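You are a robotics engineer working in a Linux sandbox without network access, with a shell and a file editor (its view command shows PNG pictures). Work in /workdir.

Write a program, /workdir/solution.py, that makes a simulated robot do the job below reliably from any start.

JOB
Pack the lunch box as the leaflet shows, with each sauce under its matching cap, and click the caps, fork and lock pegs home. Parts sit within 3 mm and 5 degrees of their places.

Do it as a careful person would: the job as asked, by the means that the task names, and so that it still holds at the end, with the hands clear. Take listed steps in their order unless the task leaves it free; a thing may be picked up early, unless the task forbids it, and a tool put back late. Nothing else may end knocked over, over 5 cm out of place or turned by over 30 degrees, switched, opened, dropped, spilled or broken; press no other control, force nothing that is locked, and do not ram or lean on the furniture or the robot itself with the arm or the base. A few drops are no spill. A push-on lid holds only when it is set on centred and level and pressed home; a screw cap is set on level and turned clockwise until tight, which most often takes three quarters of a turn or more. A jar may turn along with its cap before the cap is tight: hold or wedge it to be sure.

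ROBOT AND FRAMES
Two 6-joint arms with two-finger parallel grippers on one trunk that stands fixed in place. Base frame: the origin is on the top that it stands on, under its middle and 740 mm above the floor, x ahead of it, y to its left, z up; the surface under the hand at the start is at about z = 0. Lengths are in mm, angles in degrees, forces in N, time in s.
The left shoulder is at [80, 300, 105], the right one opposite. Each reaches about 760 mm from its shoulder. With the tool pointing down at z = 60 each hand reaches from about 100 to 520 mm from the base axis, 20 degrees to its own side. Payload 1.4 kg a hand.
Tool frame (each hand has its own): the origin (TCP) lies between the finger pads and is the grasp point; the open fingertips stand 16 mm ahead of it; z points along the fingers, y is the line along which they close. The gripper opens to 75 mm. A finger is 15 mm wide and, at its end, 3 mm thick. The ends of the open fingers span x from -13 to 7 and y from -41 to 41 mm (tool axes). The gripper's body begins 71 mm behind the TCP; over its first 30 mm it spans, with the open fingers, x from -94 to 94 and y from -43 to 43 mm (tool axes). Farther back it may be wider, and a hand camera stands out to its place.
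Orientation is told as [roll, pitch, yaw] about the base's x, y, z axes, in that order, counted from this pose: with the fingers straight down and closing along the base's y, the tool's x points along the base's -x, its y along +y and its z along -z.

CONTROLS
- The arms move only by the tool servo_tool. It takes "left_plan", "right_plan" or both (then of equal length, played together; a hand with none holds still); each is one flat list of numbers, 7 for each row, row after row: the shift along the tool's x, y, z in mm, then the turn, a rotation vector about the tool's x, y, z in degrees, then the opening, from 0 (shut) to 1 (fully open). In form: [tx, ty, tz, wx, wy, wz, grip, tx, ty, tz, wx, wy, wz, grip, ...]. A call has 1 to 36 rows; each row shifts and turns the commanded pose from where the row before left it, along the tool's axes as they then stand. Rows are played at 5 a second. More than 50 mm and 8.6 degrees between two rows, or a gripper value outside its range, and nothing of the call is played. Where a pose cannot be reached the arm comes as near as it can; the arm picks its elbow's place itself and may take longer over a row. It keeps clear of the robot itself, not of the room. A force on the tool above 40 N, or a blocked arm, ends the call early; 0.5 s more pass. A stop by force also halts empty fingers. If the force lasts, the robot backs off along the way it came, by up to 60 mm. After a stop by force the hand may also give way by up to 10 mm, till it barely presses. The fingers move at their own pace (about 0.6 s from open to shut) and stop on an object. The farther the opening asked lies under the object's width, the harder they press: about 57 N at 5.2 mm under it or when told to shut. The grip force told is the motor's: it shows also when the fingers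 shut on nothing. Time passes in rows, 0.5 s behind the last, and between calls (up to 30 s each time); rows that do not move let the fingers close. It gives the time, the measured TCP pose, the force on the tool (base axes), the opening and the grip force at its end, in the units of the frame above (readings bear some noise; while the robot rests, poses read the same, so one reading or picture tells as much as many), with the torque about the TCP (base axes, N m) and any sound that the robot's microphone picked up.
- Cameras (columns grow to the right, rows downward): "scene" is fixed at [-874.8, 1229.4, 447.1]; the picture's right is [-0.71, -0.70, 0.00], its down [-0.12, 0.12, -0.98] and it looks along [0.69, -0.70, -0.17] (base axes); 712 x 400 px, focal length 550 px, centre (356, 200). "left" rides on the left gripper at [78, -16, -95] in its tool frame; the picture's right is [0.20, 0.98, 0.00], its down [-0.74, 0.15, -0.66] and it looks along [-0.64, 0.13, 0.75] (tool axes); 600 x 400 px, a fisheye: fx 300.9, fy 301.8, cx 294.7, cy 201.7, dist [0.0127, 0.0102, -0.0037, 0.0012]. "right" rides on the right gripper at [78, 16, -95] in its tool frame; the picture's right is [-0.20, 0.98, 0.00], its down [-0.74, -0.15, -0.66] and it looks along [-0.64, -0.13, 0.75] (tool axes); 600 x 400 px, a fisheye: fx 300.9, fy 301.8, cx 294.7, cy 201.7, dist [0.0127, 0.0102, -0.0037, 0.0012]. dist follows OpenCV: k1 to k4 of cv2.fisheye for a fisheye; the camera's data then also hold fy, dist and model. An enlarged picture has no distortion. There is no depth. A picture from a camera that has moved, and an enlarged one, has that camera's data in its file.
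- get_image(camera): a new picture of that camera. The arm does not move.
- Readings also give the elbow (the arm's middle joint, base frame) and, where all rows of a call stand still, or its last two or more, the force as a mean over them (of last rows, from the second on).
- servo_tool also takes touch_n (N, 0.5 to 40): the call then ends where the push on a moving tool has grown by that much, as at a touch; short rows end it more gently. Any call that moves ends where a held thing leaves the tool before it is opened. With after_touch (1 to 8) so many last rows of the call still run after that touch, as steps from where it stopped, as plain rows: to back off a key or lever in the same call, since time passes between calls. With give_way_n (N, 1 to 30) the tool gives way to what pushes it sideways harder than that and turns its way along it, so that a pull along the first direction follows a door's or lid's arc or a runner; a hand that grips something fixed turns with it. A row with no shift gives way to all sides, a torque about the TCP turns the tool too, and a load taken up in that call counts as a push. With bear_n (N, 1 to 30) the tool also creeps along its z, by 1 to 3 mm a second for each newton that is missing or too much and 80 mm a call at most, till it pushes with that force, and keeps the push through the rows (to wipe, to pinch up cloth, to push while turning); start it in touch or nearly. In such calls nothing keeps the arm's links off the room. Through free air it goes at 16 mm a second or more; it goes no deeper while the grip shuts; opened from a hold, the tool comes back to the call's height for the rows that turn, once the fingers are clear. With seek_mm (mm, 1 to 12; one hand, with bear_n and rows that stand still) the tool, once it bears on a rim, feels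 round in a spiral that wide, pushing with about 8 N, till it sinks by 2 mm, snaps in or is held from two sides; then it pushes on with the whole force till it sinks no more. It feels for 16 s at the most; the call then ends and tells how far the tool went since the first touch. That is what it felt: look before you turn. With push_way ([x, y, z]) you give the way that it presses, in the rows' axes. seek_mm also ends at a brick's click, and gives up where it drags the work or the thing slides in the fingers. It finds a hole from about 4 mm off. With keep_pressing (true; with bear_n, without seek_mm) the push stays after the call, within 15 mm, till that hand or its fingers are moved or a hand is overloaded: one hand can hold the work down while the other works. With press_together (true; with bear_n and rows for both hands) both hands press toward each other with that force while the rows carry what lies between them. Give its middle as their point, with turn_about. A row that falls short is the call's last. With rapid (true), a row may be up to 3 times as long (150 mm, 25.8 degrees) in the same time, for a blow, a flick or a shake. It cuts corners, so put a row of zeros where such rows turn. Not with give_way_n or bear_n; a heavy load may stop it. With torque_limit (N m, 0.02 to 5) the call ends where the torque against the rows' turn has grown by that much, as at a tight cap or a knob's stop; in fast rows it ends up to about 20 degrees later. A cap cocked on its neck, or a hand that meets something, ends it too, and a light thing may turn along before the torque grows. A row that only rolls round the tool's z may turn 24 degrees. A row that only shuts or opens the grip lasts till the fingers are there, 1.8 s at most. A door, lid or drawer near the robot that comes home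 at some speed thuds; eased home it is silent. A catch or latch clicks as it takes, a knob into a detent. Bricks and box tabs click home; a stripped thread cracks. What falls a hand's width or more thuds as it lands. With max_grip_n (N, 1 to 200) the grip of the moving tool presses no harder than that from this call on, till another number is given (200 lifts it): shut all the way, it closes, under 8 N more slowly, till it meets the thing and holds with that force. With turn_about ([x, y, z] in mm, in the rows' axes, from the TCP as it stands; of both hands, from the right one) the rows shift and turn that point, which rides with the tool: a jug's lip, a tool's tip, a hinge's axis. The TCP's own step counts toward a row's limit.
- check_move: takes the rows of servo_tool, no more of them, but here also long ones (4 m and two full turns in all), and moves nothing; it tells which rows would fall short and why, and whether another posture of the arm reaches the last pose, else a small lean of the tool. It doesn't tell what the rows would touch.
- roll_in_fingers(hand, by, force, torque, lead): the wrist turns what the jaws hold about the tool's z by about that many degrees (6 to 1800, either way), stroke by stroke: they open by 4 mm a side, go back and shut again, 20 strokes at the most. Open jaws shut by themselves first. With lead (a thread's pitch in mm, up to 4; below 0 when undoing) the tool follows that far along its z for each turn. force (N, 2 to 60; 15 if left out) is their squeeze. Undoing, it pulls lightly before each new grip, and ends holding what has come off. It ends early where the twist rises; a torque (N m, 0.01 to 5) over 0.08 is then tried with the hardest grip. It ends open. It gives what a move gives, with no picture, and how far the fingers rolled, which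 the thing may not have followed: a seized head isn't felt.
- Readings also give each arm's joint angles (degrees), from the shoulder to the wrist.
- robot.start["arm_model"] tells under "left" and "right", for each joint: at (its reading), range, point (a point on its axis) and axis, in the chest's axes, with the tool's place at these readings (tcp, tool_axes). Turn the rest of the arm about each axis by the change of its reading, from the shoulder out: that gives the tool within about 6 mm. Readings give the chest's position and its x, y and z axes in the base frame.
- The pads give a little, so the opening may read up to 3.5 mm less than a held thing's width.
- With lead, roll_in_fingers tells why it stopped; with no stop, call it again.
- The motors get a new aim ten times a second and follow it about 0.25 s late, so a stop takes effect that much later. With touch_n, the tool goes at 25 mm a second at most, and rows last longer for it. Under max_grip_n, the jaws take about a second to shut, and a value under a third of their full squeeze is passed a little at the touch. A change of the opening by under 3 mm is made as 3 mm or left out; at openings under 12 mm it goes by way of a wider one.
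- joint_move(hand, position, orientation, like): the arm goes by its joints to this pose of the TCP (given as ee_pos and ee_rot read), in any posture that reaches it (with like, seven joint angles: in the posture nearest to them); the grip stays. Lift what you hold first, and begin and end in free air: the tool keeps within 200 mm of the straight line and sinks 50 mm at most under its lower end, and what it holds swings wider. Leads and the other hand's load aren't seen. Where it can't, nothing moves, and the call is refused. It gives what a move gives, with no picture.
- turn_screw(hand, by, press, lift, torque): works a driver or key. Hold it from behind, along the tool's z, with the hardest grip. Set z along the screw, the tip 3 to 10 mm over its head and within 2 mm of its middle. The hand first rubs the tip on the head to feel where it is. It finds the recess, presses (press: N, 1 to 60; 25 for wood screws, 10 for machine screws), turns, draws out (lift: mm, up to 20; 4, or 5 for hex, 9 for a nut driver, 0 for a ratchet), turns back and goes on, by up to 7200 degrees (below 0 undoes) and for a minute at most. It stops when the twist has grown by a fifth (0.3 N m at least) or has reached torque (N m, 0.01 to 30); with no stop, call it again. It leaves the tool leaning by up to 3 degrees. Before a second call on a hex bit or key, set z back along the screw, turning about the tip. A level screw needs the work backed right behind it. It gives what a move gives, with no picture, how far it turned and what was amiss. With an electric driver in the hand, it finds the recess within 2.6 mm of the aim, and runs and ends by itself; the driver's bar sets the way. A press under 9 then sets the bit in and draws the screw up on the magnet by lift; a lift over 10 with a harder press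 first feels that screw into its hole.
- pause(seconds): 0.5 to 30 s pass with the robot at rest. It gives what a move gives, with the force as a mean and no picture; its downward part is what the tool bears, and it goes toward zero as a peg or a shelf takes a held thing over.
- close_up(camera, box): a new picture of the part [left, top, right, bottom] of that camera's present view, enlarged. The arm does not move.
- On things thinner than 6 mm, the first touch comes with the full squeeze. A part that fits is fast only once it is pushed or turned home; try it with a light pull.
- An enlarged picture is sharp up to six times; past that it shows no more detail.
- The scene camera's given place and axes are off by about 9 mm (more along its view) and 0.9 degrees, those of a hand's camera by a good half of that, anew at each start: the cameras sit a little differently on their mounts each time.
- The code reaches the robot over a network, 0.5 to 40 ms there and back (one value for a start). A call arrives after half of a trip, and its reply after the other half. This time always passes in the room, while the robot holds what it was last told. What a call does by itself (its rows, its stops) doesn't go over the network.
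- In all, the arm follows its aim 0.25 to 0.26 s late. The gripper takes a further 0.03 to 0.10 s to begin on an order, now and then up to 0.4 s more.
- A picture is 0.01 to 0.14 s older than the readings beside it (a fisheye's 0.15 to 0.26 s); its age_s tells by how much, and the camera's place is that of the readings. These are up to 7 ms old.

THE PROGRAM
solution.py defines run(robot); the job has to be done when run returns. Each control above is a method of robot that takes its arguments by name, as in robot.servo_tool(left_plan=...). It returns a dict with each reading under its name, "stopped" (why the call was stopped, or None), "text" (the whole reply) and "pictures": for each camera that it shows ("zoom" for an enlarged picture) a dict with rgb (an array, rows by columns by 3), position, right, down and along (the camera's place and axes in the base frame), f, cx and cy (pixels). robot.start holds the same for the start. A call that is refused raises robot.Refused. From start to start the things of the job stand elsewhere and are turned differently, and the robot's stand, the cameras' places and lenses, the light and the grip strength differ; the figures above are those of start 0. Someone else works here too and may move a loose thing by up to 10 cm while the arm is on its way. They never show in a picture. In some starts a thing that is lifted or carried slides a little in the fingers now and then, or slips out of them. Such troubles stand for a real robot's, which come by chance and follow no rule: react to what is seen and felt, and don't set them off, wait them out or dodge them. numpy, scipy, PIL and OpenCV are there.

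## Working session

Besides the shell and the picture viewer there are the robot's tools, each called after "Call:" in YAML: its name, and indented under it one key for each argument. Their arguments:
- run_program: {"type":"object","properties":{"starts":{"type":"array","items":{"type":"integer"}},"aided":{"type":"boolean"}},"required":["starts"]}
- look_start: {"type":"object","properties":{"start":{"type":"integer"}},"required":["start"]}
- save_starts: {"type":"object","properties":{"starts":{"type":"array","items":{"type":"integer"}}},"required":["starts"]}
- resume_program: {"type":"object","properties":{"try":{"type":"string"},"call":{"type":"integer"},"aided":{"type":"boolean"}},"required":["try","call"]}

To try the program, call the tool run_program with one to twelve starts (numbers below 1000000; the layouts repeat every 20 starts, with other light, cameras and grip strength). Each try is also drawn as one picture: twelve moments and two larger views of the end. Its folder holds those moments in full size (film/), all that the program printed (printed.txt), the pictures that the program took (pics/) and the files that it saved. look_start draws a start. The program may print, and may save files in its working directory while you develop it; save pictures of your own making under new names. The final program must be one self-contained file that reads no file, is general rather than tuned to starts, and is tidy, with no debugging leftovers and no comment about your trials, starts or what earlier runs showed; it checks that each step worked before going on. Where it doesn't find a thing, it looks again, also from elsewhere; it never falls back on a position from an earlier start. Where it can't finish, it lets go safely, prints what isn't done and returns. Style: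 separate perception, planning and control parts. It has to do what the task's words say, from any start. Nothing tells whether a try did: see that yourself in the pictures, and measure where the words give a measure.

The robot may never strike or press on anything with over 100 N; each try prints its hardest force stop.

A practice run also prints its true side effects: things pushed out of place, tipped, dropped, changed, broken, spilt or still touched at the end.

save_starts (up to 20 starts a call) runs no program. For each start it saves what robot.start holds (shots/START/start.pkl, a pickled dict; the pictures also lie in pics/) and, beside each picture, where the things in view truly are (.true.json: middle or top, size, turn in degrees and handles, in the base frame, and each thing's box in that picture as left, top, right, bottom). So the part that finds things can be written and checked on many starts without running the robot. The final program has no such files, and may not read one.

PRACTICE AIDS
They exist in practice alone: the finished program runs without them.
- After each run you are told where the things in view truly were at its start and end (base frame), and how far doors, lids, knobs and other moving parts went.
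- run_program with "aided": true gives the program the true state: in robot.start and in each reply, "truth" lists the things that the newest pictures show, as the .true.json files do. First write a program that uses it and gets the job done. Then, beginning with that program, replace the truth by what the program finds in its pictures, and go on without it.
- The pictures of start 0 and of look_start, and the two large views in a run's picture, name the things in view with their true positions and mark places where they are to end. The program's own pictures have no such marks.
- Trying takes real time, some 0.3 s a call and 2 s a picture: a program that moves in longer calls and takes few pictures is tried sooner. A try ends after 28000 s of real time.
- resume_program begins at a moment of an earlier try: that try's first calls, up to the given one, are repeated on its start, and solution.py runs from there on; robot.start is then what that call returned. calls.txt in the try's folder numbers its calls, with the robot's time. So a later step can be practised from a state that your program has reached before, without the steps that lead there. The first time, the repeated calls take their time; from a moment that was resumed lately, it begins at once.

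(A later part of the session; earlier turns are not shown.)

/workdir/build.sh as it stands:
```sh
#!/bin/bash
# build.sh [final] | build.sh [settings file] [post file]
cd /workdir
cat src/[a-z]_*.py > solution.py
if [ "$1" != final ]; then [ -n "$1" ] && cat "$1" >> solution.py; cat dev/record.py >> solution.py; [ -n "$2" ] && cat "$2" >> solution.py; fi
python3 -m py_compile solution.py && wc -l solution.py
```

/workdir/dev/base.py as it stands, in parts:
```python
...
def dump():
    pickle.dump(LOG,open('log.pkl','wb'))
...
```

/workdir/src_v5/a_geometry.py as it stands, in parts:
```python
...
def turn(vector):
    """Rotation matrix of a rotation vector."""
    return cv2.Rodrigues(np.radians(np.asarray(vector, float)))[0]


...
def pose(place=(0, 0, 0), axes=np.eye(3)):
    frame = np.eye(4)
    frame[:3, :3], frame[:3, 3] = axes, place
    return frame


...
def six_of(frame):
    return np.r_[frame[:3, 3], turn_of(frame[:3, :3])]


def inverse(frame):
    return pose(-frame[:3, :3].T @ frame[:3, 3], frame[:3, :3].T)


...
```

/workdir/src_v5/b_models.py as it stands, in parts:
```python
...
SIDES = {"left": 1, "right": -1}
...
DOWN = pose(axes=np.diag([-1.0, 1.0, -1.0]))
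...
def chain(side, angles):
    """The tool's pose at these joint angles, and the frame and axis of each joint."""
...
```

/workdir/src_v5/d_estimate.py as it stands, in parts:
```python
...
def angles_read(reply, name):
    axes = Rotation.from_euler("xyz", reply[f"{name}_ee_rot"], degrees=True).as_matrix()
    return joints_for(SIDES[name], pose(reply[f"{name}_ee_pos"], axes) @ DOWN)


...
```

```bash
cd /workdir && cat src/f_control.py; cat dev/pk.py dev/res.sh; sed -n 1,200p dev/record.py; ls runs/038_start19 | head -30; tail -20 runs/038_start19/trace.txt
```

```text
# ======================================================================================
# Control
# ======================================================================================

FRICTION = np.array([0.21, 0.5, 0.42, 0.22, 0.19, 0.17])  # how far each joint trails its aim, degrees
STIFFNESS = np.array([1.4, 1.4, 1.4, 0.175, 0.175, 0.175])  # N m for each degree beyond that
MOST_ROWS = 36


class Arm:
    """Moves one soft arm to true poses, aiming ahead of its joints' friction and sag."""

    def __init__(self, robot, world, name):
        self.robot, self.world, self.name, self.hand = robot, world, name, world.hands[name]
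        self.aim, self.sag = self.hand.joints.angles.copy(), np.zeros(6)
        self.opening, self.squeeze, self.reply, self.clicks = FULL_OPENING, 200.0, robot.start, 0
        self.view_yaws = []

    @property
    def pose(self):
        return self.hand.tool.pose

    @property
    def load(self):
        return [thing for thing in self.world.others() if thing.parent is self.hand.tool]

    def send(self, aims, rest):
        """Plays one row for each set of joint aims, then rows at rest."""
        if len(aims):
            aims = [*np.linspace(self.aim, aims[0], int(np.abs(aims[0] - self.aim).sum() / 7) + 2)[1:], *aims[1:]]
        frames = [chain(self.hand.side, angles)[0] for angles in [self.aim, *aims]]
        rows = [six_of(inverse(a) @ b) for a, b in zip(frames, frames[1:])] + [np.zeros(6)] * rest
        rows = np.c_[np.array(rows), np.full(len(rows), self.opening / FULL_OPENING)]
        for first in range(0, len(rows), MOST_ROWS):
            plan = {f"{self.name}_plan": rows[first:first + MOST_ROWS].ravel().tolist()}
            try:
                self.reply = self.robot.servo_tool(**plan, max_grip_n=float(self.squeeze))
            except self.robot.Refused as refusal:
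                self.aim = self.hand.joints.angles + self.sag
                raise Trouble(f"a move was refused: {refusal}") from None
            for hand in self.world.hands.values():
                hand.read(self.reply)
            self.clicks += any(sound in str(self.reply.get("heard")) for sound in ("click", "snap"))
            if self.reply["stopped"]:
                self.aim = self.hand.joints.angles.copy()
                raise Trouble(self.reply["stopped"])
            if "out of reach" in self.reply["text"]:
                self.aim = self.hand.joints.angles + self.sag
                raise Trouble(f"the {self.name} arm fell short")
        self.aim = aims[-1] if len(aims) else self.aim

    def follow(self, tools, pace, rest=2, free=True):
        """Takes the tool along these poses at pace mm a row. In free air it learns the arm's sag."""
        now = self.hand.joints.angles
        path = np.r_[now[None], self.hand.angles_for(np.asarray(tools))]
        if np.isnan(path).any():
            raise Trouble(f"the {self.name} arm cannot reach")
        path = path.clip(JOINT_RANGE[:, 0] + 1, JOINT_RANGE[:, 1] - 1)
        places = np.array([chain(self.hand.side, angles)[0][:3, 3] for angles in path])
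        turns = np.abs(np.diff(path, axis=0))
        lengths = np.maximum(np.linalg.norm(np.diff(places, axis=0), axis=1) / pace, turns.sum(1) / min(pace / 2, 6))
        lengths = np.r_[0, np.cumsum(lengths + 1e-6)]
        count = int(1.1 * lengths[-1]) + 1 + 2 * (lengths[-1] > 2)
        speeds = np.minimum(np.minimum(np.arange(count) + 1, count - np.arange(count)), 2.5)
        at = np.cumsum(speeds) / speeds.sum() * lengths[-1]
        path = np.array([np.interp(at, lengths, joint) for joint in path.T]).T
        path = np.where(np.abs(path - now).max(0) < 0.07, now, path)
        drag, aims = np.clip((self.aim - now - self.sag) / FRICTION, -1, 1), []
        for before, angles in zip(np.r_[now[None], path], path):
            drag = np.clip(drag + (angles - before) / 0.1, -1, 1)
            aims.append(angles + self.sag + FRICTION * drag)
        self.send(aims, rest)
        short = np.linalg.norm(places[-1] - chain(self.hand.side, self.hand.joints.angles)[0][:3, 3])
        if free and short > 6 and np.linalg.norm(self.reply[f"{self.name}_force"]) > 12:
            raise Trouble(f"the {self.name} hand met something")
        if free:
            self.sag = np.clip(self.sag + 0.7 * np.clip(path[-1] - self.hand.joints.angles, -1.5, 1.5), -5, 5)

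    def glide(self, goal, pace=15.0, rest=2, free=True):
        self.follow(straight(self.pose, goal, 8), pace, rest, free)

    def check_reach(self, goal):
        angles = self.hand.angles_for(goal)
        if not ((angles > JOINT_RANGE[:, 0] - 1) & (angles < JOINT_RANGE[:, 1] + 1)).all():
            raise Trouble(f"the {self.name} arm cannot reach")

    def sink(self, goal, free_above=np.inf):
        """Lowers the tool in short moves to goal, or until something stops it. Above free_above it is in free air."""
        self.check_reach(goal)
        height = self.pose[2, 3] - goal[2, 3]
        for rise in np.linspace(height, 0, int(abs(height) / 9) + 2)[1:]:
            self.glide(lifted(goal, rise), 5, 1, free=rise > free_above)
            if self.pose[2, 3] - goal[2, 3] - rise > 4:
                break

    def settle(self, goal, within=0.6, tries=5, point=PAD):
        """Corrects the tool's pose until a point that it carries is within so many mm of where goal has it."""
        self.check_reach(goal)
        for _ in range(tries):
            miss = six_of(inverse(goal @ point) @ self.pose @ point)
            if np.linalg.norm(miss[:3] * (1, 1, 0.5)) < within and np.abs(miss[3:]).max() < 0.7 * within:
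                break
            self.glide(goal, 6.0, 1)

    def holds(self):
        return self.reply[f"{self.name}_finger_force"] > 1.2 and self.hand.opening > 2

    def grip(self, opening, squeeze=None, rest=2):
        self.opening, self.squeeze = min(opening, FULL_OPENING), squeeze or self.squeeze
        self.send([], rest)

    def press(self, force, point=PAD, rows=6):
        """Leans on what the tool touches with this force (base axes), through a point that it carries."""
        now = self.hand.joints.angles
        tool, joints = chain(self.hand.side, now)
        at = (tool @ point)[:3, 3]
        torques = np.array([frame[:3, :3] @ axis @ np.cross(at - frame[:3, 3], force) for frame, axis in joints]) / 1000
        aim = now + self.sag + torques / STIFFNESS + FRICTION * np.clip(torques / STIFFNESS / FRICTION, -1, 1)
        rows = max(rows, int(np.abs(aim - self.aim).sum() / 4) + 1)
        self.send(np.linspace(self.aim, aim, rows + 1)[1:], 3)

    def outline(self):
        """Points of the hand and of what it holds, in the tool's axes."""
        held = [carry(thing.local, thing.shape.corners) for thing in self.load]
        return np.concatenate([hand_points(FULL_OPENING)] + held)

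    def safe_height(self):
        return max(headroom(self.world.obstacles()), 80) + (0 if self.load else 6)

    def travel(self, goal):
        """Goes to goal over the top of everything. Empty fingers open."""
        if not self.load:
            self.opening = FULL_OPENING
        self.follow(plan_travel(self.hand, goal, self.safe_height(), self.outline()), 30.0, 3)

    def park(self):
        self.travel(flat_pose(240, 310 * self.hand.side, 155) @ DOWN)

    def back_off(self):
        """Lifts the hand straight up, over everything if it can. Empty fingers then open."""
        rise = max(self.safe_height() - extent(self.outline(), self.pose)[0], 23)
        while rise > 23 and reach_margin(self.hand, lifted(self.pose, rise)) < 1:
            rise -= 5
        self.glide(lifted(self.pose, rise - 8), 10, 0, free=False)
        if not self.load:
            self.opening = FULL_OPENING
        self.glide(lifted(self.pose, 8), 10, 3)

    def recover(self, trouble):
        print(f"Trying again: {trouble}")
        with suppress(Trouble):
            self.send([], 2)
        for thing in [] if self.holds() else self.load:
            thing.lose()
        with suppress(Trouble):
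            if not self.load and self.holds():
                self.grip(self.hand.opening + 8)
            self.back_off()

    def picture(self):
        return View(self.robot.get_image(camera=self.name)["pictures"][self.name], self.hand.gains)

    def view_of(self, target, distance=230.0, unlike=1):
        """A picture of target, from another side than so many of the last ones."""
        tool, yaw = plan_view(self.hand, np.asarray(target, float), distance, self.view_yaws[:unlike])
        self.view_yaws.insert(0, yaw)
        try:
            self.travel(tool)
        except Trouble as trouble:
            self.recover(trouble)
        return self.picture()
"""pk.py runs: plan_pick and plan_reach at each checkpoint"""
from v import *
from loc import load
def lean(t): return f"{yaw_of(t @ DOWN):.0f}/{np.degrees(np.arcsin(-t[2, 0])):.0f}"
for a in sys.argv[1:]:
  for d in sorted(glob.glob(f'/workdir/runs/{a}*')):
    out=[]
    for f in sorted(glob.glob(d+'/ck*.pkl'),key=lambda f:int(f.split('ck')[-1][:-4])):
        P=load(f);step=P.todo[0];w=P.world
        if step.part.held or not step.part.found: continue
        try: gr,spot=plan_pick(w,step)
        except Stuck: out.append('stuck');continue
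        roll,op=plan_reach(w,step.part,gr)
        out.append(f"{P.steps.index(step)}:{rate_picks(w,step.part,step.part.pose,gr)[1][0]:.1f},{rate_places(w,step,gr)[2][0] if gr.rises else -9:.1f}"+(f"({six_of(roll)[3]:.0f},{op-gr.width:.0f})" if op-gr.width<12 else '')+('S' if spot is not None else ''))
    print(d.split('/')[-1],*out,flush=True)
#!/bin/bash
# res.sh RUN CALL "settings" [post]
cd /workdir; d=$(ls -d runs/$1*); ls $d/ck$2.pkl || exit
printf "VERBOSE=0\nRESUME='/workdir/$d/ck$2.pkl';BASE=$2\n$3\n" > dev/r.py; ./build.sh dev/r.py $4; date


# ---- development recorder ----
import pickle, traceback, time
LOG = []; WALL = {}; T0 = time.time()
class Recorder:
    def __init__(self, robot):
        self._r = robot; self.start = robot.start; self.Refused = robot.Refused; self.n = 0
        self._log('start', {}, robot.start)
    def _log(self, name, kw, r):
        s = dict(r); s['pictures'] = {c: {k: v for k, v in p.items() if k != 'rgb'} for c, p in (r.get('pictures') or {}).items()}
        LOG.append((name, kw, s))
    def __getattr__(self, name):
        def call(**kw):
            t0 = time.time(); r = getattr(self._r, name)(**kw); WALL[name] = WALL.get(name, 0) + time.time() - t0; self._log(name, kw, r); return r
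        return call
NOTES = []
def note(*a, **k): NOTES.append((len(LOG) - 1, a, k))
_sight = World.sight
def sight(self, hand, view, thing):
    m = _sight(self, hand, view, thing); cam = inverse(hand.camera.pose)
    note('sight', thing.kind.name, hand=hand.name, frame=cam @ thing.pose, change=m.change, prior=m.prior, spread=m.spread, support=m.support, length=m.length, surprise=m.surprise,
         found=thing.found, held=thing.held, gains=hand.gains, camera=hand.camera.pose,
         hands=[(h.opening, cam @ h.tool.pose) for h in self.hands.values()], others=[(t.kind.name, cam @ t.pose) for t in self.others(thing)])
    return m
World.sight = sight
_shot = World.shot
def shot(self, hand, view, thing):
    cam = inverse(hand.camera.pose)
    note('shot', thing.kind.name, hand=hand.name, camera=hand.camera.pose, gains=hand.gains,
         hands=[(h.opening, cam @ h.tool.pose) for h in self.hands.values()], others=[(t.kind.name, cam @ t.pose) for t in self.others(thing)])
    return _shot(self, hand, view, thing)
World.shot = shot
_send = Arm.send
def send(self, aims, rest):
    ok = _send(self, aims, rest)
    note('send', self.name, aim=self.aim.copy(), q=self.hand.joints.angles.copy(), sag=self.sag.copy(), pose=self.pose, ok=ok); return ok
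Arm.send = send
VERBOSE = globals().get('VERBOSE', 1)
SEEN = {}
_see = World.see
def see(self, hand, view, thing, *a):
    SEEN[thing.name] = m = _see(self, hand, view, thing, *a); return m
World.see = see
TRACE = []
def say(text, level=1):
    TRACE.append(text)
    if VERBOSE >= level: print(text, end='')
def after(cls, name, text, level=1):
    f = getattr(cls, name)
    def g(self, *a, **k):
        r = f(self, *a, **k)
        say(text(self, r, *a, **k), level)
        return r
    setattr(cls, name, g)
def _n(v, d=1): return '[' + ' '.join(f'{x:.{d}f}' for x in np.ravel(v)) + ']'
def _s(t): m = SEEN.get(t.name); return f'{m.support:.2f}/{m.length:.0f}' if m else '-'
def _at(): return f'@{len(LOG) - 1}'
def _extra(arm): return arm.reply.get('heard') or ''
def _truth(name, place):
    key = {'lock peg': 'peg'}.get(name, name.replace(' cap', ' pot cap'))
    for _, _, r in LOG[::-1][:3]:
        ts = [t for t in r.get('truth') or [] if key in t['name'] and ('cap' in key) == ('cap' in t['name'])]
        if ts:
            t = min(ts, key=lambda t: np.linalg.norm(t['centre'] - place)); return f" true {_n(t['centre'], 0)} {t.get('tilt')}"
    return ''
def _lean(tool): return f"yaw {yaw_of(tool @ DOWN):.0f} lean {np.degrees(np.arcsin(-tool[2, 0])):.0f} roll {np.degrees(np.arcsin(tool[2, 1])):.0f}"
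after(Handler, 'take', lambda s, r, step: f"{step.part.name}{_at()} {s.arm.name} {_s(step.part)} {_lean(s.arm.pose)} w {s.arm.hand.opening} F {s.arm.reply[s.arm.name + '_finger_force']}"
      + (f" -> {_n(step.spot[:3, 3], 0)} tilt {tilt_of(step.spot):.0f} {_lean(step.spot @ step.grasp.holds[0])}" if step.spot is not None else '') + '\n')
after(Handler, 'watch', lambda s, r, step, **k: f"  see{_at()} {_s(step.part)} {_s(s.box)} {_s(step.host)} chg {_n(SEEN[step.part.name].change)} off {_n(step.offset())}\n", 2)
after(Handler, 'lower', lambda s, r, step, rise: f"  down{_at()} {_n(step.offset())} F {s.arm.reply[s.arm.name + '_force']} {_extra(s.arm)}\n" if rise < step.guide else '')
after(Arm, 'press', lambda s, r, force, *a: f"  press{_at()} {-force[2]:.0f} z {s.pose[2, 3]:.1f} F {s.reply[s.name + '_force']} {_extra(s)}\n")
after(Handler, 'inspect', lambda s, r, step: f"  set{_at()} {step.part.name} {r} {_s(step.part)} {_n(step.error())} {'CLICK' * step.clicked}\n")
after(Handler, 'drag', lambda s, r, *a: f"drag {s.arm.name} -> {_n(s.box.pose[:2, 3])} {yaw_of(s.box.pose):.0f}\n")
def _located(s, fit, thing, shots, *a):
    note('fit', thing.kind.name, frame=fit and fit.frame)
    return f"  locate{_at()} {len(shots)} " + (f"m {fit.merit:.0f} n {len(fit.sightings)} {_n(carry(fit.frame, (0, 0, thing.kind.shape.height / 2)), 0)} {tilt_of(fit.frame):.0f}\n" if fit else 'none\n')
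after(World, 'locate', _located)
after(Scout, 'find', lambda s, r, thing: f"found {thing.name}{_at()} {_n(thing.middle, 0)} {tilt_of(thing.pose):.0f}{_truth(thing.name, thing.middle)}\n", 0)
after(Packer, 'prepare', lambda s, r: f"missing {[t.name for t in s.world.things if not t.found]} box {_n(s.box.pose[:2, 3])} {yaw_of(s.box.pose):.0f}{_at()}\n", 0)
_recover = Arm.recover
def recover(self, trouble):
    TRACE.append(f'TROUBLE{_at()} {trouble}\n'); print(_at(), end=' '); return _recover(self, trouble)
Arm.recover = recover
RESUME = globals().get('RESUME')
_KINDS = {k.name: k for k in [TRAY, BOX, CLOSED_BOX, ICE_PACK, WRAP, LONG_DIVIDER, SHORT_DIVIDER, *POTS.values(), *CAPS.values(), SHAKER, LID, FORK, PEG]}
class _Save(pickle.Pickler):
    def persistent_id(self, o):
        if isinstance(o, type) and globals().get(o.__name__) is o and o.__module__ == Packer.__module__: return ('class', o.__name__)
        if isinstance(o, Kind): return ('kind', o.name)
        if isinstance(o, Shape): return ('holder', [k.name for k in _KINDS.values() if k.holder is o][0])
        if isinstance(o, Recorder): return ('robot', '')
        if isinstance(o, dict) and 'pictures' in o: return ('reply', '')
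def _load(path, robot):
    class Load(pickle.Unpickler):
        def persistent_load(self, p):
            return {'class': lambda n: globals()[n], 'kind': lambda n: _KINDS[n], 'holder': lambda n: _KINDS[n].holder, 'robot': lambda n: robot, 'reply': lambda n: robot.start}[p[0]](p[1])
    return Load(open(path, 'rb')).load()
_advance = Packer.advance
def advance(self, step):
    say(f'[{self.steps.index(step)}{_at()}] ')
    _Save(open(f'ck{len(LOG) - 1 + globals().get("BASE", 0)}.pkl', 'wb')).dump(self)
    return _advance(self, step)
Packer.advance = advance
def _resume(robot):
    packer = _load(RESUME, robot)
    colours = [c for s in packer.steps for c in POTS if s.kind is POTS[c]]
    for old, new in zip(packer.steps, leaflet_steps(colours)):
        old.__dict__.update({k: v for k, v in new.__dict__.items() if k not in ('part', 'host', 'goal', 'grasp', 'spot', 'clicked', 'misses')})
    for t in packer.world.hands.values(): t.__dict__.setdefault('failures', [])
    try: packer.work()
    except Stuck as e: print('STUCK', e); packer.finish()
_run = run
def run(robot):
    try: (_resume if RESUME else _run)(Recorder(robot))
    except Exception: print(traceback.format_exc()[-500:])
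    finally: TRACE.append(f'wall {time.time() - T0:.0f} cpu {time.process_time():.0f} { {k: round(v) for k, v in WALL.items()} }\n'); pickle.dump((LOG, NOTES), open('log.pkl', 'wb')); open('trace.txt', 'w').write(''.join(TRACE))
np.set_printoptions(suppress=True, linewidth=200)
calls.txt
ck108.pkl
ck148.pkl
ck196.pkl
ck226.pkl
ck50.pkl
film
film.png
log.pkl
pics
printed.txt
solution.py
trace.txt
  set@108 ice pack True 0.67/209 [0.9 1.8 1.3] 
[1@108] wrap@118 left 0.74/311 yaw -86 lean 6 roll 0 w 31.5 F 2.9
  see@122 0.70/225 0.98/482 0.98/482 chg [-1.6 0.1 1.5 -0.1 0.3 -0.0] off [0.7 -1.6 64.6 0.1 0.2 0.2]
  see@134 0.73/241 0.99/273 0.99/273 chg [-0.2 0.1 0.2 -0.1 0.0 0.1] off [0.9 -0.4 4.9 -0.4 -0.3 -0.2]
  see@138 0.69/226 0.99/262 0.99/262 chg [-0.3 0.1 0.2 -0.1 0.0 0.2] off [-0.1 0.5 4.7 0.1 0.0 0.0]
  down@143 [-0.8 0.7 0.9 0.1 0.1 -0.1] F [-0.4, -0.5, 1.2] 
  set@148 wrap True 0.85/341 [1.3 0.0 0.5] 
[2@148] long divider@159 left 0.86/325 yaw -86 lean 18 roll 1 w 11.3 F 27.1
  see@163 1.00/161 0.98/497 0.98/497 chg [-1.0 -1.0 -0.7 -0.9 0.1 -0.3] off [-0.0 1.3 75.2 1.0 -0.5 -0.6]
  see@167 1.00/164 0.98/491 0.98/491 chg [-0.3 -0.1 0.2 -0.1 -0.2 -0.1] off [1.4 0.4 64.3 -0.2 -0.3 -0.1]
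  see@173 0.99/160 0.98/491 0.98/491 chg [-0.3 -0.0 0.1 -0.1 -0.1 -0.0] off [0.9 -0.3 67.5 -0.1 -0.2 0.0]
  see@179 0.99/161 0.98/489 0.98/489 chg [-0.3 0.0 0.1 -0.0 -0.2 -0.0] off [-0.4 0.6 65.2 0.1 -0.1 -0.3]
  down@191 [0.1 -0.3 1.1 0.1 0.2 0.1] F [1.3, 0.2, 4.8] 
  set@196 long divider True 0.96/354 [0.2 0.6 0.6] 
[3@196] short divider@205 left 0.87/216 yaw -86 lean 12 roll 0 w 11.2 F 25.6
  see@208 0.89/96 0.90/520 0.90/520 chg [0.2 -0.1 0.3 0.6 -0.6 0.1] off [-1.5 -0.3 77.0 0.9 0.8 0.3]
  see@212 0.82/82 0.87/489 0.87/489 chg [0.3 0.0 -0.3 -0.1 -0.7 -0.0] off [0.6 0.3 65.4 -0.1 -0.3 -0.3]
  down@221 [-0.1 -0.5 2.2 -0.1 0.1 -0.0] F [0.4, -0.5, 4.4] 
  set@226 short divider True 0.75/84 [1.0 -0.2 0.9] 
[4@226] wall 513 cpu 51 {'servo_tool': 393, 'get_image': 68}
```

View /workdir/runs/038_start19/film.png

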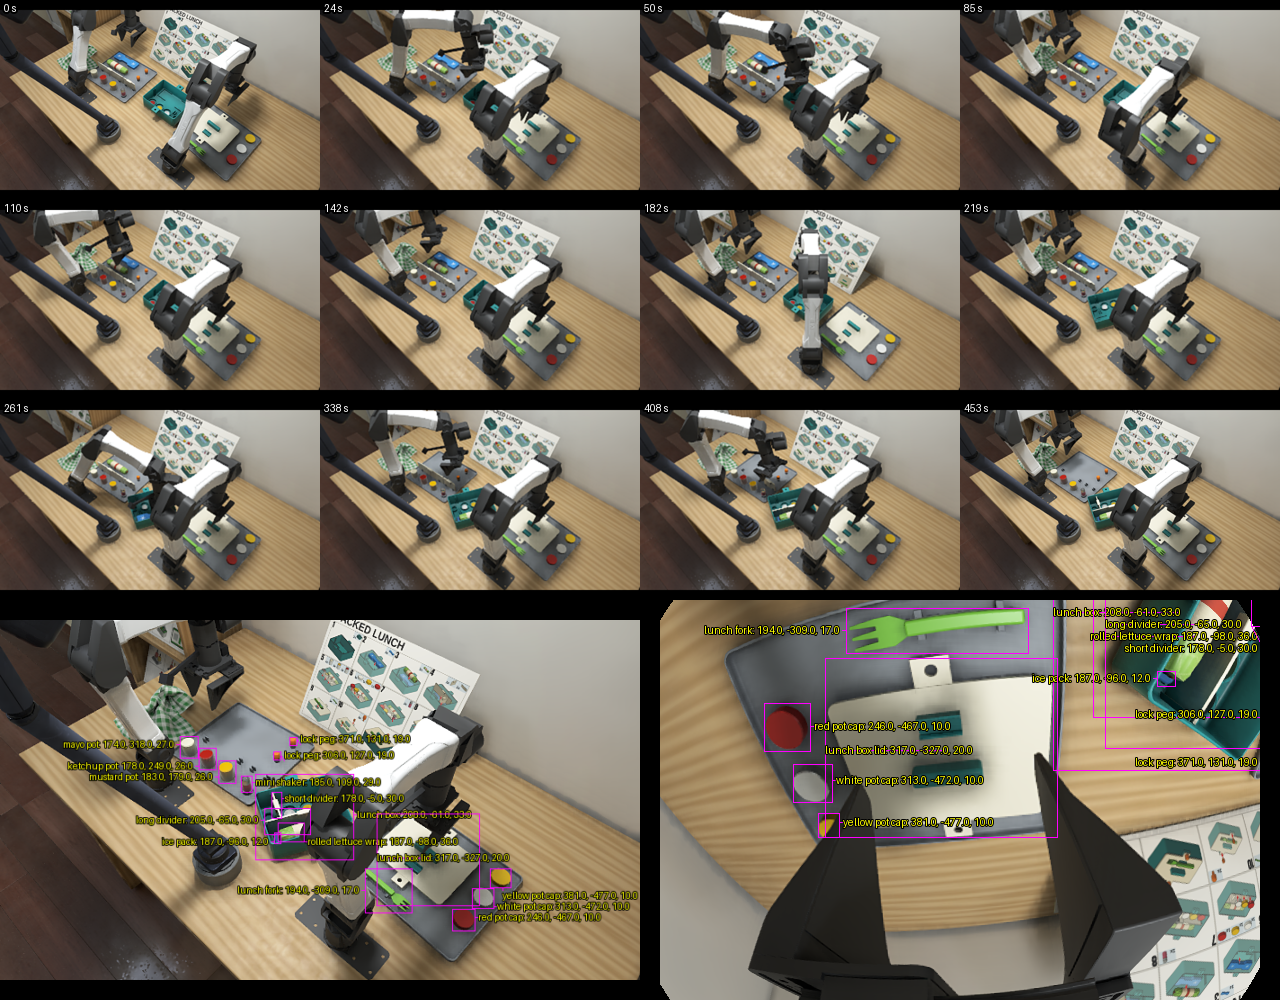

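```bash
cd /workdir && cat dev/v.py | head -40; cat dev/loc.py | head -30; cat dev/x_probe.py; grep -l check_move dev/*.py
```

```text
"""v.py run [list | idx... | name substring]: overlays of logged sightings"""
import os,sys
sys.path.insert(0,'/workdir/dev')
from lib import *
KINDS={k.name:k for k in [TRAY,BOX,CLOSED_BOX,ICE_PACK,WRAP,LONG_DIVIDER,SHORT_DIVIDER,*POTS.values(),*CAPS.values(),SHAKER,LID,FORK,PEG]}
class Run:
    def __init__(s,name):
        s.dir=glob.glob(f'/workdir/runs/{name}*')[0] if '_' not in name else f'/workdir/runs/{name}'
        s.L,s.N=pickle.load(open(s.dir+'/log.pkl','rb'))
        fs=[f for f in sorted(glob.glob(s.dir+'/pics/*.png'),key=lambda f:int(os.path.basename(f).split('_')[0])) if not os.path.basename(f).startswith('000')]
        ids=[i for i,(n,k,r) in enumerate(s.L) if n in('get_image','close_up')]
        s.files=dict(zip(ids,fs[len(fs)-len(ids):]));s.ok=len(ids)==len(fs)
        s.S={}
        for i,a,k in s.N:
            if a[0]=='sight': s.S.setdefault(i,[]).append((a[1],k))
    def view(s,i,gains=None):
        p=dict(list(s.L[i][2]['pictures'].values())[0]);p['rgb']=np.array(Image.open(s.files[i]).convert('RGB'))
        if gains is None: gains=s.S[i][0][1]['gains'] if i in s.S else (1,1,1)
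        return View(p,gains)
    def others(s,k): return [(hand_shape(round(max(o,0)*5)/5),T) for o,T in k['hands']]+[(KINDS[n].shape,T) for n,T in k['others']]
    def draw(s,i,scale=1,only=None):
        v=s.view(i);sets=[];best={}
        for n,k in s.S.get(i,[]):
            if only and only not in n: continue
            if n not in best or k['support']>=best[n]['support'] or k['found']: best[n]=k
        for n,k in best.items():
            c=Contour(v,KINDS[n].shape,k['frame']@pose_of(k['change']),s.others(k))
            if not len(c.points): continue
            o,wt=c.borders(v,3);ok=((abs(o)<2.5*np.hypot(.3,.12*c.scale)[:,None])&(wt>.15)).any(1)
            sets+=[(c.pixels[~ok],(255,0,255)),(c.pixels[ok],(255,255,0))]
        im=overlay(v,sets,scale);cv2.putText(im,str(i),(5,22),0,.7,(255,0,255),2);return im
if __name__=='__main__':
    R=Run(sys.argv[1]);a=sys.argv[2:]
    if not a:
        print(R.ok)
        for i in R.files: print(i,os.path.basename(R.files[i]),' '.join(f"{n}:{k['support']:.2f}" for n,k in R.S.get(i,[]))[:170])
    else:
        sc=1;cols=3
        for x in list(a):
            if x.startswith('s='): sc=float(x[2:]);a.remove(x)
"""loc.py run names...: offline general search on the drop experiment"""
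from v import *
import types
def load(path):
    class Load(pickle.Unpickler):
        def persistent_load(self,p):
            return {'class':lambda n:globals()[n],'kind':lambda n:KINDS[n],'holder':lambda n:KINDS[n].holder,'robot':lambda n:None,'reply':lambda n:None}[p[0]](p[1])
    P=Load(open(path,'rb')).load()
    for t in P.world.hands.values(): t.__dict__.setdefault('failures', [])
    return P
if __name__=='__main__':
    R=Run(sys.argv[1]);sel=sys.argv[2:];S=[(i,a[1],k) for i,a,k in R.N if a[0]=='shot'];ims=[]
    for g in range(0,len(S),3):
        grp=S[g:g+3];name=grp[0][1]
        if sel and not any(s in name for s in sel): continue
        shots=[]
        for i,_,k in grp:
            P=load(f'{R.dir}/shot{i}.pkl');w=P.world;th=[t for t in w.things if t.name==name and not t.found][-1]
            shots.append(w.shot(w.hands[k['hand']],R.view(i,k['gains']),th))
        tr=min(grp[-1][2]['truth'],key=lambda t:np.linalg.norm(np.array(t['centre'][:2])-th.pose[:2,3]))
        t0=time.time();f=w.locate(th,shots[:1],th.pose[:3,3],140);t1=time.time()
        def txt(f): return 'none' if f is None else f"m {f[0]:.0f} {[round(m.support,2) for m in f[3]]} d {(carry(f[1],(0,0,th.kind.shape.height/2))-tr['centre']).round()} tilt {tilt_of(f[1]):.0f}/{tr['tilt']}".replace('np.float64','')
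        print(name,f'{t1-t0:.1f}s',txt(f),end=' || ')
        if f: f=w.locate(th,shots[::-1],carry(f[1],(0,0,th.kind.shape.height/2)),25)
        print(f'{time.time()-t1:.1f}s',txt(f),flush=True)
        if f and th.kind.hollow: print('   rim',[round(float(shows_rim(th.kind.shape,f[1],[s])),2) for s in shots])
        if f:
            for s in shots[1:]:
                T=inverse(s.camera)@f[1];sh=th.kind.shape_at(f[1]);im=show(s.view,sh,T,s.hands+s.known,2)
                c=(2*s.view.pixels(carry(T,(0,0,sh.height/2)))).astype(int)+600;h=120 if sh.radius<45 else 260


def _probe(robot, name, frames):
    here = chain(SIDES[name], angles_read(robot.start, name))[0]
    fs = [here] + list(frames)
    rows = np.c_[[six_of(inverse(a) @ b) for a, b in zip(fs, fs[1:])], np.full(len(frames), 0.6)]
    return robot.check_move(**{name + '_plan': rows.ravel().tolist()})['text']

def run(robot):
    out = []
    def tool(p, yaw, lean): return pose(p, turn((0, 0, yaw)) @ turn((0, -lean, 0))) @ DOWN
    for yaw in (0, 20, 40, 60, 80, 100, -20, -40, -60, -80, -100):
        for lean in (0, 12):
            for z in (45, 120):
                fs = [tool((330, 300, z), yaw, lean), tool((100, 300, z), yaw, lean)]
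                t = _probe(robot, 'left', fs); out.append(('own', yaw, lean, z, fs, t))
    for y in (90, 40, -10, -60):
        for yaw in (0, -30, -60, -90, -120, -150, 30):
            for lean, z in ((0, 50), (12, 50), (0, 130)):
                fs = [tool((300, 200, z), yaw, lean), tool((270, y, z), yaw, lean), tool((20, y, z), yaw, lean)]
                t = _probe(robot, 'left', fs); out.append(('mast', yaw, lean, z, fs, t))
    pickle.dump(out, open('probe.pkl', 'wb'))
    for o in out[:3] + out[60:63]: print(o[:4], o[5])
dev/x_probe.py
```

```bash
cd /workdir && cat src/d_estimate.py
```

```text
# ======================================================================================
# Perception: where the arms and the things are
# ======================================================================================

# Doubts are standard deviations of a shift (x, y, z) and a turn (about x, y, z).
SLACK = np.array([0.5, 0.5, 0.5, 0.12, 0.12, 0.12])
PICTURE_DOUBT = np.array([0.1, 0.1, 0.1, 0.08, 0.08, 0.05])
BASE_BACKLASH = 0.12


class Belief:
    """A Kalman filter over the errors of all poses, the arms' own included."""

    def __init__(self):
        self.nodes, self.spread = [], np.zeros((0, 0))

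    def enrol(self, node):
        self.nodes.append(node)
        self.spread = np.pad(self.spread, (0, 6))
        return slice(len(self.spread) - 6, len(self.spread))

    def between(self, camera, node):
        """How the errors move node as the camera sees it, and the covariance of that."""
        frame = node.pose
        rates = node.rates(frame) - camera.rates(frame)
        return rates, rates @ self.spread @ rates.T + np.diag((node.vagueness * PICTURE_DOUBT) ** 2)

    def learn(self, camera, node, found):
        """Takes in a match of node, whatever prior it was made with."""
        inv = np.linalg.inv
        rates, prior = self.between(camera, node)
        after = inv(inv(found.spread) - inv(found.prior) + inv(prior))
        gain = self.spread @ rates.T @ inv(prior)
        change = after @ inv(found.spread) @ found.change
        goal = inverse(camera.pose) @ node.pose @ pose_of(rates @ gain @ change)
        for _ in range(3):
            for each in self.nodes:
                each.correct(gain[each.slot] @ change)
            change = six_of(inverse(node.pose) @ camera.pose @ goal)
        self.spread -= gain @ (prior - after) @ gain.T
        self.spread = (self.spread + self.spread.T) / 2


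class Node:
    """An uncertain pose relative to a parent that carries it along, or to the base frame."""
    vagueness = 1.0

    def __init__(self, belief, parent, local, doubt):
        self.belief, self.slot = belief, belief.enrol(self)
        self.reset(parent, local, doubt)

    @property
    def pose(self):
        return self.parent.pose @ self.local if self.parent else self.local

    def own_rates(self, frame):
        return adjoint(inverse(frame) @ self.pose)

    def rates(self, frame):
        """How each error of the belief moves this node, in the axes of frame."""
        rates = self.parent.rates(frame) if self.parent else np.zeros((6, len(self.belief.spread)))
        rates[:, self.slot] = self.own_rates(frame)
        return rates

    def correct(self, change):
        self.local = self.local @ pose_of(change)

    def reset(self, parent, local, doubt):
        self.parent, self.local = parent, local
        self.fade(0, doubt)

    def fade(self, share, doubt):
        """Keeps only a share of what was known of this error; the rest is new, with this doubt."""
        self.belief.spread[self.slot] *= share
        self.belief.spread[:, self.slot] *= share
        self.loosen(np.sqrt(1 - share ** 2) * np.array(doubt))

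    def loosen(self, doubt, frame=None):
        """Adds doubt, given in the node's own axes or in those of frame."""
        spread = np.diag(doubt) if frame is None else adjoint(inverse(self.pose) @ frame) * doubt
        self.belief.spread[self.slot, self.slot] += spread @ spread.T

    def attach(self, parent):
        """Hands the node to another parent, where it is."""
        frame, change = self.pose, np.eye(len(self.belief.spread))
        change[self.slot] = self.rates(frame) - (parent.rates(frame) if parent else 0)
        self.belief.spread = change @ self.belief.spread @ change.T
        self.parent, self.local = parent, inverse(parent.pose) @ frame if parent else frame


class Joints(Node):
    """An arm's joints; their errors are the offsets of their readings."""

    def __init__(self, belief, foot, side, angles):
        super().__init__(belief, foot, np.eye(4), (0.7, 1, 1, 3, 3, 4))
        self.side, self.angles, self.offsets, self.stand = side, angles, np.zeros(6), inverse(foot.local)
        self.correct(0)

    def own_rates(self, frame):
        root = inverse(frame) @ self.parent.pose @ self.stand
        return np.array([adjoint(root @ joint)[:, 3:] @ axis for joint, axis in self.axes]).T

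    def correct(self, change):
        self.offsets = self.offsets + change
        tool, self.axes = chain(self.side, self.angles + self.offsets)
        self.local = self.stand @ tool


def angles_read(reply, name):
    axes = Rotation.from_euler("xyz", reply[f"{name}_ee_rot"], degrees=True).as_matrix()
    return joints_for(SIDES[name], pose(reply[f"{name}_ee_pos"], axes) @ DOWN)


class Hand:
    """Where an arm's tool and camera truly are, as far as readings and pictures tell."""

    def __init__(self, belief, name, start):
        self.name, self.side = name, SIDES[name]
        foot = Node(belief, None, pose(shoulder(self.side) * (1, 1, 0)), (10, 7, 6, 0.5, 1, 0.1))
        self.joints = Joints(belief, foot, self.side, angles_read(start, name))
        self.flange = Node(belief, self.joints, np.eye(4), (0.3, 0.3, 2.5, 0.1, 0.1, 0.1))
        self.tool = Node(belief, self.flange, np.eye(4), SLACK)
        self.camera = Node(belief, self.tool, camera_mount(self.side), (3.5, 3.5, 6.5, 0.3, 0.3, 0.3))
        self.gains = colour_gains(start["pictures"][name])
        self.failures = []  # poses of the tool at which taking or leaving the present part went wrong
        self.read(start)

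    def read(self, reply):
        angles = angles_read(reply, self.name)
        angles[0] += np.clip(self.joints.angles[0] - angles[0], -BASE_BACKLASH, BASE_BACKLASH)
        share = np.exp(-np.linalg.norm(angles - self.joints.angles) / 40)
        self.joints.angles, self.opening = angles, reply[f"{self.name}_width"]
        self.joints.correct(0)
        self.tool.local = pose_of(share * six_of(self.tool.local))
        self.tool.fade(share, SLACK)

    @property
    def shape(self):
        return hand_shape(round(max(self.opening, 0) * 5) / 5)

    @property
    def root(self):
        """The base frame, as this arm's foot has it."""
        return self.joints.parent.pose @ self.joints.stand

    def angles_for(self, tools):
        """The readings at which the tool truly has these poses."""
        flanges = inverse(self.root) @ tools @ inverse(self.flange.local @ self.tool.local)
        return joints_for(self.side, flanges) - self.joints.offsets

    def tool_at(self, angles):
        return self.root @ chain(self.side, angles + self.joints.offsets)[0] @ self.flange.local @ self.tool.local


class Thing(Node):
    """A thing of the job. It counts as found for as long as pictures bear out its pose."""

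    def __init__(self, belief, kind):
        super().__init__(belief, None, np.eye(4), np.zeros(6))
        self.kind, self.name, self.vagueness = kind, kind.name, kind.vagueness
        self.found = self.handled = False

    @property
    def held(self):
        return self.parent is not None and not isinstance(self.parent, Thing)

    @property
    def shape(self):
        return self.held and self.kind.in_hand or self.kind.shape_at(self.pose)

    @property
    def middle(self):
        return carry(self.pose, (0, 0, self.kind.shape.height / 2))

    def lose(self):
        self.attach(None)
        self.found = False

    def reframe(self, vector):
        """Turns the axes of a thing about its middle. It looks the same that way, and carries nothing."""
        half, change = self.kind.shape.height / 2, np.eye(len(self.belief.spread))
        other = pose((0, 0, half), turn(vector)) @ pose((0, 0, -half))
        change[self.slot, self.slot] = adjoint(inverse(other))
        self.belief.spread = change @ self.belief.spread @ change.T
        self.local = self.local @ other


class World:
    """The hands and the things, kept up to date from pictures."""

    def __init__(self, start):
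        self.belief = Belief()
        self.hands = {name: Hand(self.belief, name, start) for name in SIDES}
        self.things, self.holders = [], []

    def add(self, kind):
        self.things.append(Thing(self.belief, kind))
        return self.things[-1]

    def others(self, *left_out):
        return [thing for thing in self.things if thing.found and thing not in left_out]

    def obstacles(self, *left_out):
        """What takes up room, as (shape, pose)."""
        return [(thing.shape, thing.pose) for thing in self.others(*left_out) if not thing.held] + self.holders

    def occupied(self, places, left_out):
        """Whether each place lies well inside one of the other things."""
        depths = [solid.distance(carry(inverse(thing.pose), places))
                  for thing in self.others(left_out) for solid in thing.shape.bulk]
        return np.min(depths + [np.zeros(len(places))], axis=0) < -4

    def floor(self, places):
        """The height of what lies under each place: a tray, the box's floor or the table."""
        height = np.zeros(len(places))
        for vessel in self.others():
            if vessel.kind in (TRAY, BOX):
                inside = vessel.shape.looks[0].distance(carry(inverse(vessel.pose), level(places[:, :2], 7))) < 0
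                height[inside] = 4
        return height

    def hand_shapes(self, camera):
        return [(hand.shape, inverse(camera.pose) @ hand.tool.pose) for hand in self.hands.values()]

    def thing_shapes(self, camera, left_out):
        return [(thing.shape, inverse(camera.pose) @ thing.pose) for thing in self.others(left_out)]

    def shot(self, hand, view, thing):
        return Shot(view, hand.camera.pose, self.hand_shapes(hand.camera), self.thing_shapes(hand.camera, thing))

    def sight(self, hand, view, thing):
        others = self.hand_shapes(hand.camera) + self.thing_shapes(hand.camera, thing)
        prior = self.belief.between(hand.camera, thing)[1]
        return match(view, thing.shape, inverse(hand.camera.pose) @ thing.pose, prior, others, shade=thing.found)

    def see_fingers(self, hand, view):
        """Learns how the camera sits on the hand from the outline of the fingers."""
        prior = self.belief.between(hand.camera, hand.tool)[1]
        found = match(view, hand.shape, inverse(hand.camera.local), prior)
        if found.support > 0.5:
            self.belief.learn(hand.camera, hand.tool, found)

    def see(self, hand, view, thing, shaken=None, repeated=False):
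        """Updates a thing that is about where it is expected, or, if that fits better, off by the doubt shaken.

        A repeated view of the same kind tells nothing new unless the thing has moved.
        """
        before = self.belief.spread.copy()
        found = self.sight(hand, view, thing)
        if shaken is not None:
            thing.loosen(*shaken)
            again = self.sight(hand, view, thing)
            if again.beats(found):
                found, repeated = again, False
            else:
                self.belief.spread = before
        if found.good() and not repeated:
            self.belief.learn(hand.camera, thing, found)
        return found

    def search(self, hand, view, thing, middle, radius, lowest=0):
        """Looks for an upright thing within radius of middle: on the table, or on a tray if lowest is above it."""
        known = thing.parent, thing.local, thing.found, self.belief.spread.copy()
        step = np.clip(thing.shape.radius / 16, 2.5, 10)
        places = grid(middle, radius, step)
        before, thing.found = thing.pose, False
        places = level(places, self.floor(places))
        free = ~self.occupied(places + (0, 0, thing.kind.shape.height / 2), thing)
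        places = places[free & (places[:, 2] >= lowest)] + (0, 0, 0.75 * thing.kind.rest)
        rise, tilt, turns = 0.2 + 0.4 * thing.kind.rest, 12 / thing.shape.radius, bool(thing.kind.period)
        tried = []
        for _, frame in likely_poses(self.shot(hand, view, thing), thing.kind, places, step):
            turned = yaw_of(before) - yaw_of(frame)
            frame = frame @ flat_pose(0, 0, 0, turned - wrap(turned, thing.kind.period) if turns else turned)
            thing.reset(None, frame, (step, step, rise, tilt, tilt, 6 * turns))
            found = self.sight(hand, view, thing)
            whole = found.sure() and found.weakest > 0.55 and found.length > 2 * thing.shape.radius
            if whole and not self.occupied(thing.middle[None] + frame[:3, :3] @ found.change[:3], thing)[0]:
                tried.append((found, frame))
        thing.parent, thing.local, thing.found, self.belief.spread = known
        if tried:
            found, frame = max(tried, key=lambda entry: entry[0].support + entry[0].weakest - 0.008 * entry[0].surprise)
            thing.reset(None, frame, (200, 200, rise, tilt, tilt, 60 * turns))
            self.belief.learn(hand.camera, thing, found)
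            thing.found = True
        return bool(tried)

    def locate(self, thing, shots, middle, radius, ruled_out=()):
        """The best fit to these pictures of a thing that may lie anyhow, on anything, or None."""
        kind, step = thing.kind, np.clip(thing.kind.shape.radius / 9, 3, 6)
        places = grid(middle, radius, step)
        top = np.zeros(len(places))
        for shape, frame in self.obstacles(thing):
            near = outside(shape, frame, places) < kind.shape.radius
            top[near] = np.maximum(top[near], extent(shape.corners, frame)[1])
        places = np.concatenate([level(places[top >= height - 12], height) for height in (2, 18, 36, 54, 72)])
        guessed = [(*guess, shots[first:] + shots[:first])
                   for roll, pitch in kind.lies for first, shot in enumerate(shots[:2])
                   for guess in likely_poses(shot, kind, places, step, turn((0, pitch, 0)) @ turn((roll, 0, 0)), 3)]
        taken = [other.middle for other in [*self.others(thing), *ruled_out] if other.kind is kind]
        fits, favour = [], 4 * kind.shape.radius ** 0.5 * len(shots)  # for lying square, and again for lying low
        for _, frame, in_turn in sorted(guessed, key=lambda guess: -guess[0])[:8 + 4 * len(shots)]:
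            fits.append(Fit(kind, frame, (4, 4, 9, 12, 12, 8), in_turn))
            if np.abs(frame[2, :3]).max() > 0.99:
                fits.append(Fit(kind, frame, (4, 4, 9, 1, 1, 8), in_turn, favour))
        fits = [fit for fit in fits if fit.sightings and not self.occupied(fit.middle[None], thing)[0]
                and all(np.linalg.norm(fit.middle - place) > 15 for place in taken)]
        for fit in sorted(fits, key=lambda fit: -fit.merit)[:3]:
            gap = extent(kind.shape.corners, fit.frame)[0] - self.floor(fit.middle[None])[0]
            if abs(gap) < 10:
                square = np.abs(fit.frame[2, :3]).max() > 0.997
                doubt = (3, 3, 0.4, 1, 1, 3) if square else (3, 3, 1.5, 4, 4, 3)
                fits.append(Fit(kind, lifted(fit.frame, -gap), doubt, fit.shots, favour * (2 if square else 0.5)))
        return max(fits, key=lambda fit: (len(fit.sightings) > 0, fit.merit), default=None)

    def adopt(self, hand, thing, fit):
        """Takes a fit to the hand's last pictures for the thing's pose."""
        kind, before = thing.kind, thing.pose
        thing.reset(hand.camera, inverse(hand.camera.pose) @ fit.frame, np.zeros(6))
        self.belief.spread[thing.slot, thing.slot] = fit.spread
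        thing.attach(None)
        thing.found, on_edge = True, tilt_of(fit.frame) > 60
        if kind.hollow and (fit.frame[:3, 2] @ before[:3, 2] < 0 if on_edge else fit.shows_rim()):
            thing.reframe((180, 0, 0))
        if kind in DIVIDERS and on_edge and fit.relief(4.7, 20.7) > fit.relief(30, 46):
            thing.reframe((180, 0, 0))  # the handle is at the other edge
        if not kind.period:  # a round thing gets a level y axis
            thing.reframe((0, 0, np.degrees(np.arctan2(thing.pose[2, 1], thing.pose[2, 0]))))
        if kind is WRAP:  # it is nearly round, and rolls back onto its flat side once it is turned a little
            roll = np.degrees(np.arctan2(thing.pose[2, 1], thing.pose[2, 2]))
            thing.reframe((np.clip(roll, -20, 20) - roll, 0, 0))

    def read_marks(self, hand, view, box):
        """The colours that mark the three rings, or None. Turns the box's frame so that they lie at -y."""
        camera = inverse(box.pose) @ hand.camera.pose
        hidden = view.covered(self.hand_shapes(hand.camera))
        for way in BOTH:
            spots = level(way * np.array(POT_RINGS), 4.5)
            pixels = view.pixels(carry(inverse(camera), spots))
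            blocked = np.min([solid.entry(camera[:3, 3], spots) for solid in box.shape.bulk], axis=0) < 1
            if (view.shows(pixels) & ~sample(hidden, pixels) & ~blocked).all():
                rgb = sample(view.rgb, pixels)
                colours = min(itertools.permutations(POTS), key=lambda order: sum(map(unlikeness, rgb, order)))
                if all(unlikeness(pixel, colour) < unlikeness(pixel, "teal") for pixel, colour in zip(rgb, colours)):
                    box.reframe((0, 0, 90 - 90 * way))
                    return colours
        return None
```

```bash
cd /workdir && cat > dev/x_probe2.py <<'EOF'


def _probe(robot, name, frames):
    here = chain(SIDES[name], angles_read(robot.start, name))[0]
    fs = [here] + list(frames)
    rows = np.c_[[six_of(inverse(a) @ b) for a, b in zip(fs, fs[1:])], np.full(len(frames), 0.6)]
    return robot.check_move(**{name + '_plan': rows.ravel().tolist()})['text']

def run(robot):
    out = []
    def tool(p, yaw, lean): return pose(p, turn((0, 0, yaw)) @ turn((0, -lean, 0))) @ DOWN
    for yaw in (0, 30, 45, 60, 75, 90, 105, -30, -45, -60, -75, -90, -105):
        for lean in (-20, -10, 0, 12, 20):
            for z in (25, 47, 110):
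                fs = [tool((330, 300, z), yaw, lean)] + [tool((x, 300, z), yaw, lean) for x in range(230, 119, -10)]
                t = _probe(robot, 'left', fs); out.append(('own', yaw, lean, z, fs, t))
    pickle.dump(out, open('probe.pkl', 'wb'))
    for o in out[:2] + out[66:68]: print(o[:4], o[5])
EOF
echo VERBOSE=0 > dev/r.py; ./build.sh dev/r.py dev/x_probe2.py; cat dev/lib.py | head -20; ls shots | head -30
```

```text
2458 solution.py
import sys,pickle,json,time,glob
for _f in sorted(glob.glob('/workdir/src/[a-z]_*.py')):
    exec(compile(open(_f).read(),_f,'exec'))
from PIL import Image
from scipy.optimize import least_squares
np.set_printoptions(precision=2,suppress=True,linewidth=200)
def overlay(view,sets,scale=1):
    im=cv2.resize(view.rgb.clip(0,255).astype(np.uint8),None,fx=scale,fy=scale,interpolation=cv2.INTER_CUBIC)
    for px,col in sets:
        for u,v in px:
            if abs(u)<5000 and abs(v)<5000: cv2.circle(im,(int(((u+.5)*scale-.5)*16),int(((v+.5)*scale-.5)*16)),14,col,-1,cv2.LINE_AA,4)
    return im
def sheet(ims,cols,out='/workdir/pics/m.png',scale=1):
    h=max(i.shape[0] for i in ims);w=max(i.shape[1] for i in ims)
    W=np.zeros((h*((len(ims)+cols-1)//cols),w*cols,3),np.uint8)
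    for k,i in enumerate(ims): W[h*(k//cols):h*(k//cols)+i.shape[0],w*(k%cols):w*(k%cols)+i.shape[1]]=i
    if scale!=1: W=cv2.resize(W,None,fx=scale,fy=scale,interpolation=cv2.INTER_AREA)
    Image.fromarray(W).save(out)
def show(view,solids,T,others=(),scale=1):
    c=Contour(view,solids,T,others)
0
1
10
11
12
13
14
15
16
17
18
19
2
3
4
5
6
7
8
9
```

Call:
run_program:
  starts: [19]
  aided: true

```text
start 19: the program ran to its end; ended at 1 s after 195 calls; force stops 0; side effects: none; picture: runs/039_start19/film.png
truly, at the start (base frame, mm): lunch box middle [282.0, -96.0, 33.0], turned -90.0 degrees; ice pack middle [362.0, 277.0, 12.0], turned -86.0 degrees; rolled lettuce wrap middle [292.0, 273.0, 20.0], turned -86.0 degrees; long divider middle [233.0, 257.0, 30.0], turned -86.0 degrees; short divider middle [241.0, 123.0, 30.0], turned -86.0 degrees; ketchup pot middle [178.0, 249.0, 26.0], turned -86.0 degrees; mustard pot middle [183.0, 179.0, 26.0], turned -86.0 degrees; mayo pot middle [174.0, 318.0, 26.0], turned -86.0 degrees; mini shaker middle [185.0, 109.0, 29.0], turned -86.0 degrees; lunch box lid middle [317.0, -327.0, 20.0], turned -94.0 degrees; red pot cap middle [246.0, -467.0, 10.0], turned -94.0 degrees; yellow pot cap middle [381.0, -477.0, 10.0], turned -94.0 degrees; white pot cap middle [313.0, -472.0, 10.0], turned -94.0 degrees; lunch fork middle [194.0, -309.0, 17.0], turned -94.0 degrees; lock peg middle [371.0, 131.0, 19.0], turned -86.0 degrees; lock peg middle [306.0, 127.0, 19.0], turned -86.0 degrees
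truly, at the end (base frame, mm): lunch box middle [282.0, -96.0, 33.0], turned -90.0 degrees; ice pack middle [362.0, 277.0, 12.0], turned -86.0 degrees; rolled lettuce wrap middle [292.0, 273.0, 20.0], turned -86.0 degrees; long divider middle [233.0, 257.0, 30.0], turned -86.0 degrees; short divider middle [241.0, 123.0, 30.0], turned -86.0 degrees; ketchup pot middle [178.0, 249.0, 26.0], turned -86.0 degrees; mustard pot middle [183.0, 179.0, 26.0], turned -86.0 degrees; mayo pot middle [174.0, 318.0, 26.0], turned -86.0 degrees; mini shaker middle [185.0, 109.0, 29.0], turned -86.0 degrees; lunch box lid middle [317.0, -327.0, 20.0], turned -94.0 degrees; red pot cap middle [246.0, -467.0, 10.0], turned -94.0 degrees; yellow pot cap middle [381.0, -477.0, 10.0], turned -94.0 degrees; white pot cap middle [313.0, -472.0, 10.0], turned -94.0 degrees; lunch fork middle [194.0, -309.0, 17.0], turned -94.0 degrees; lock peg middle [371.0, 131.0, 19.0], turned -86.0 degrees; lock peg middle [306.0, 127.0, 19.0], turned -86.0 degrees
('own', 0, -20, 25) left hand would fall short: row 8, 9, 10, 11, 12, 13 (row 8: the arm would meet the robot's body; short by 11.0 mm and 0.0 degrees; no clear posture reaches the last pose from here; it does with the tool turned by [20.0, 21.0, -7.0] degrees about the base axes)
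('own', 0, -20, 47) left hand would fall short: row 9, 10, 11, 12, 13 (row 9: the arm would meet the robot's body; short by 10.0 mm and 0.0 degrees; no clear posture reaches the last pose from here; it does with the tool turned by [20.0, 21.0, -7.0] degrees about the base axes)
('own', 75, 0, 25) left hand would fall short: row 7, 8, 9, 10, 11, 12, 13 (row 7: the arm would meet the robot's body; short by 10.0 mm and 0.0 degrees; no clear posture reaches the last pose from here)
('own', 75, 0, 47) left hand would fall short: row 7, 8, 9, 10, 11, 12, 13 (row 7: the arm would meet the robot's body; short by 10.0 mm and 0.0 degrees; no clear posture reaches the last pose from here)
```

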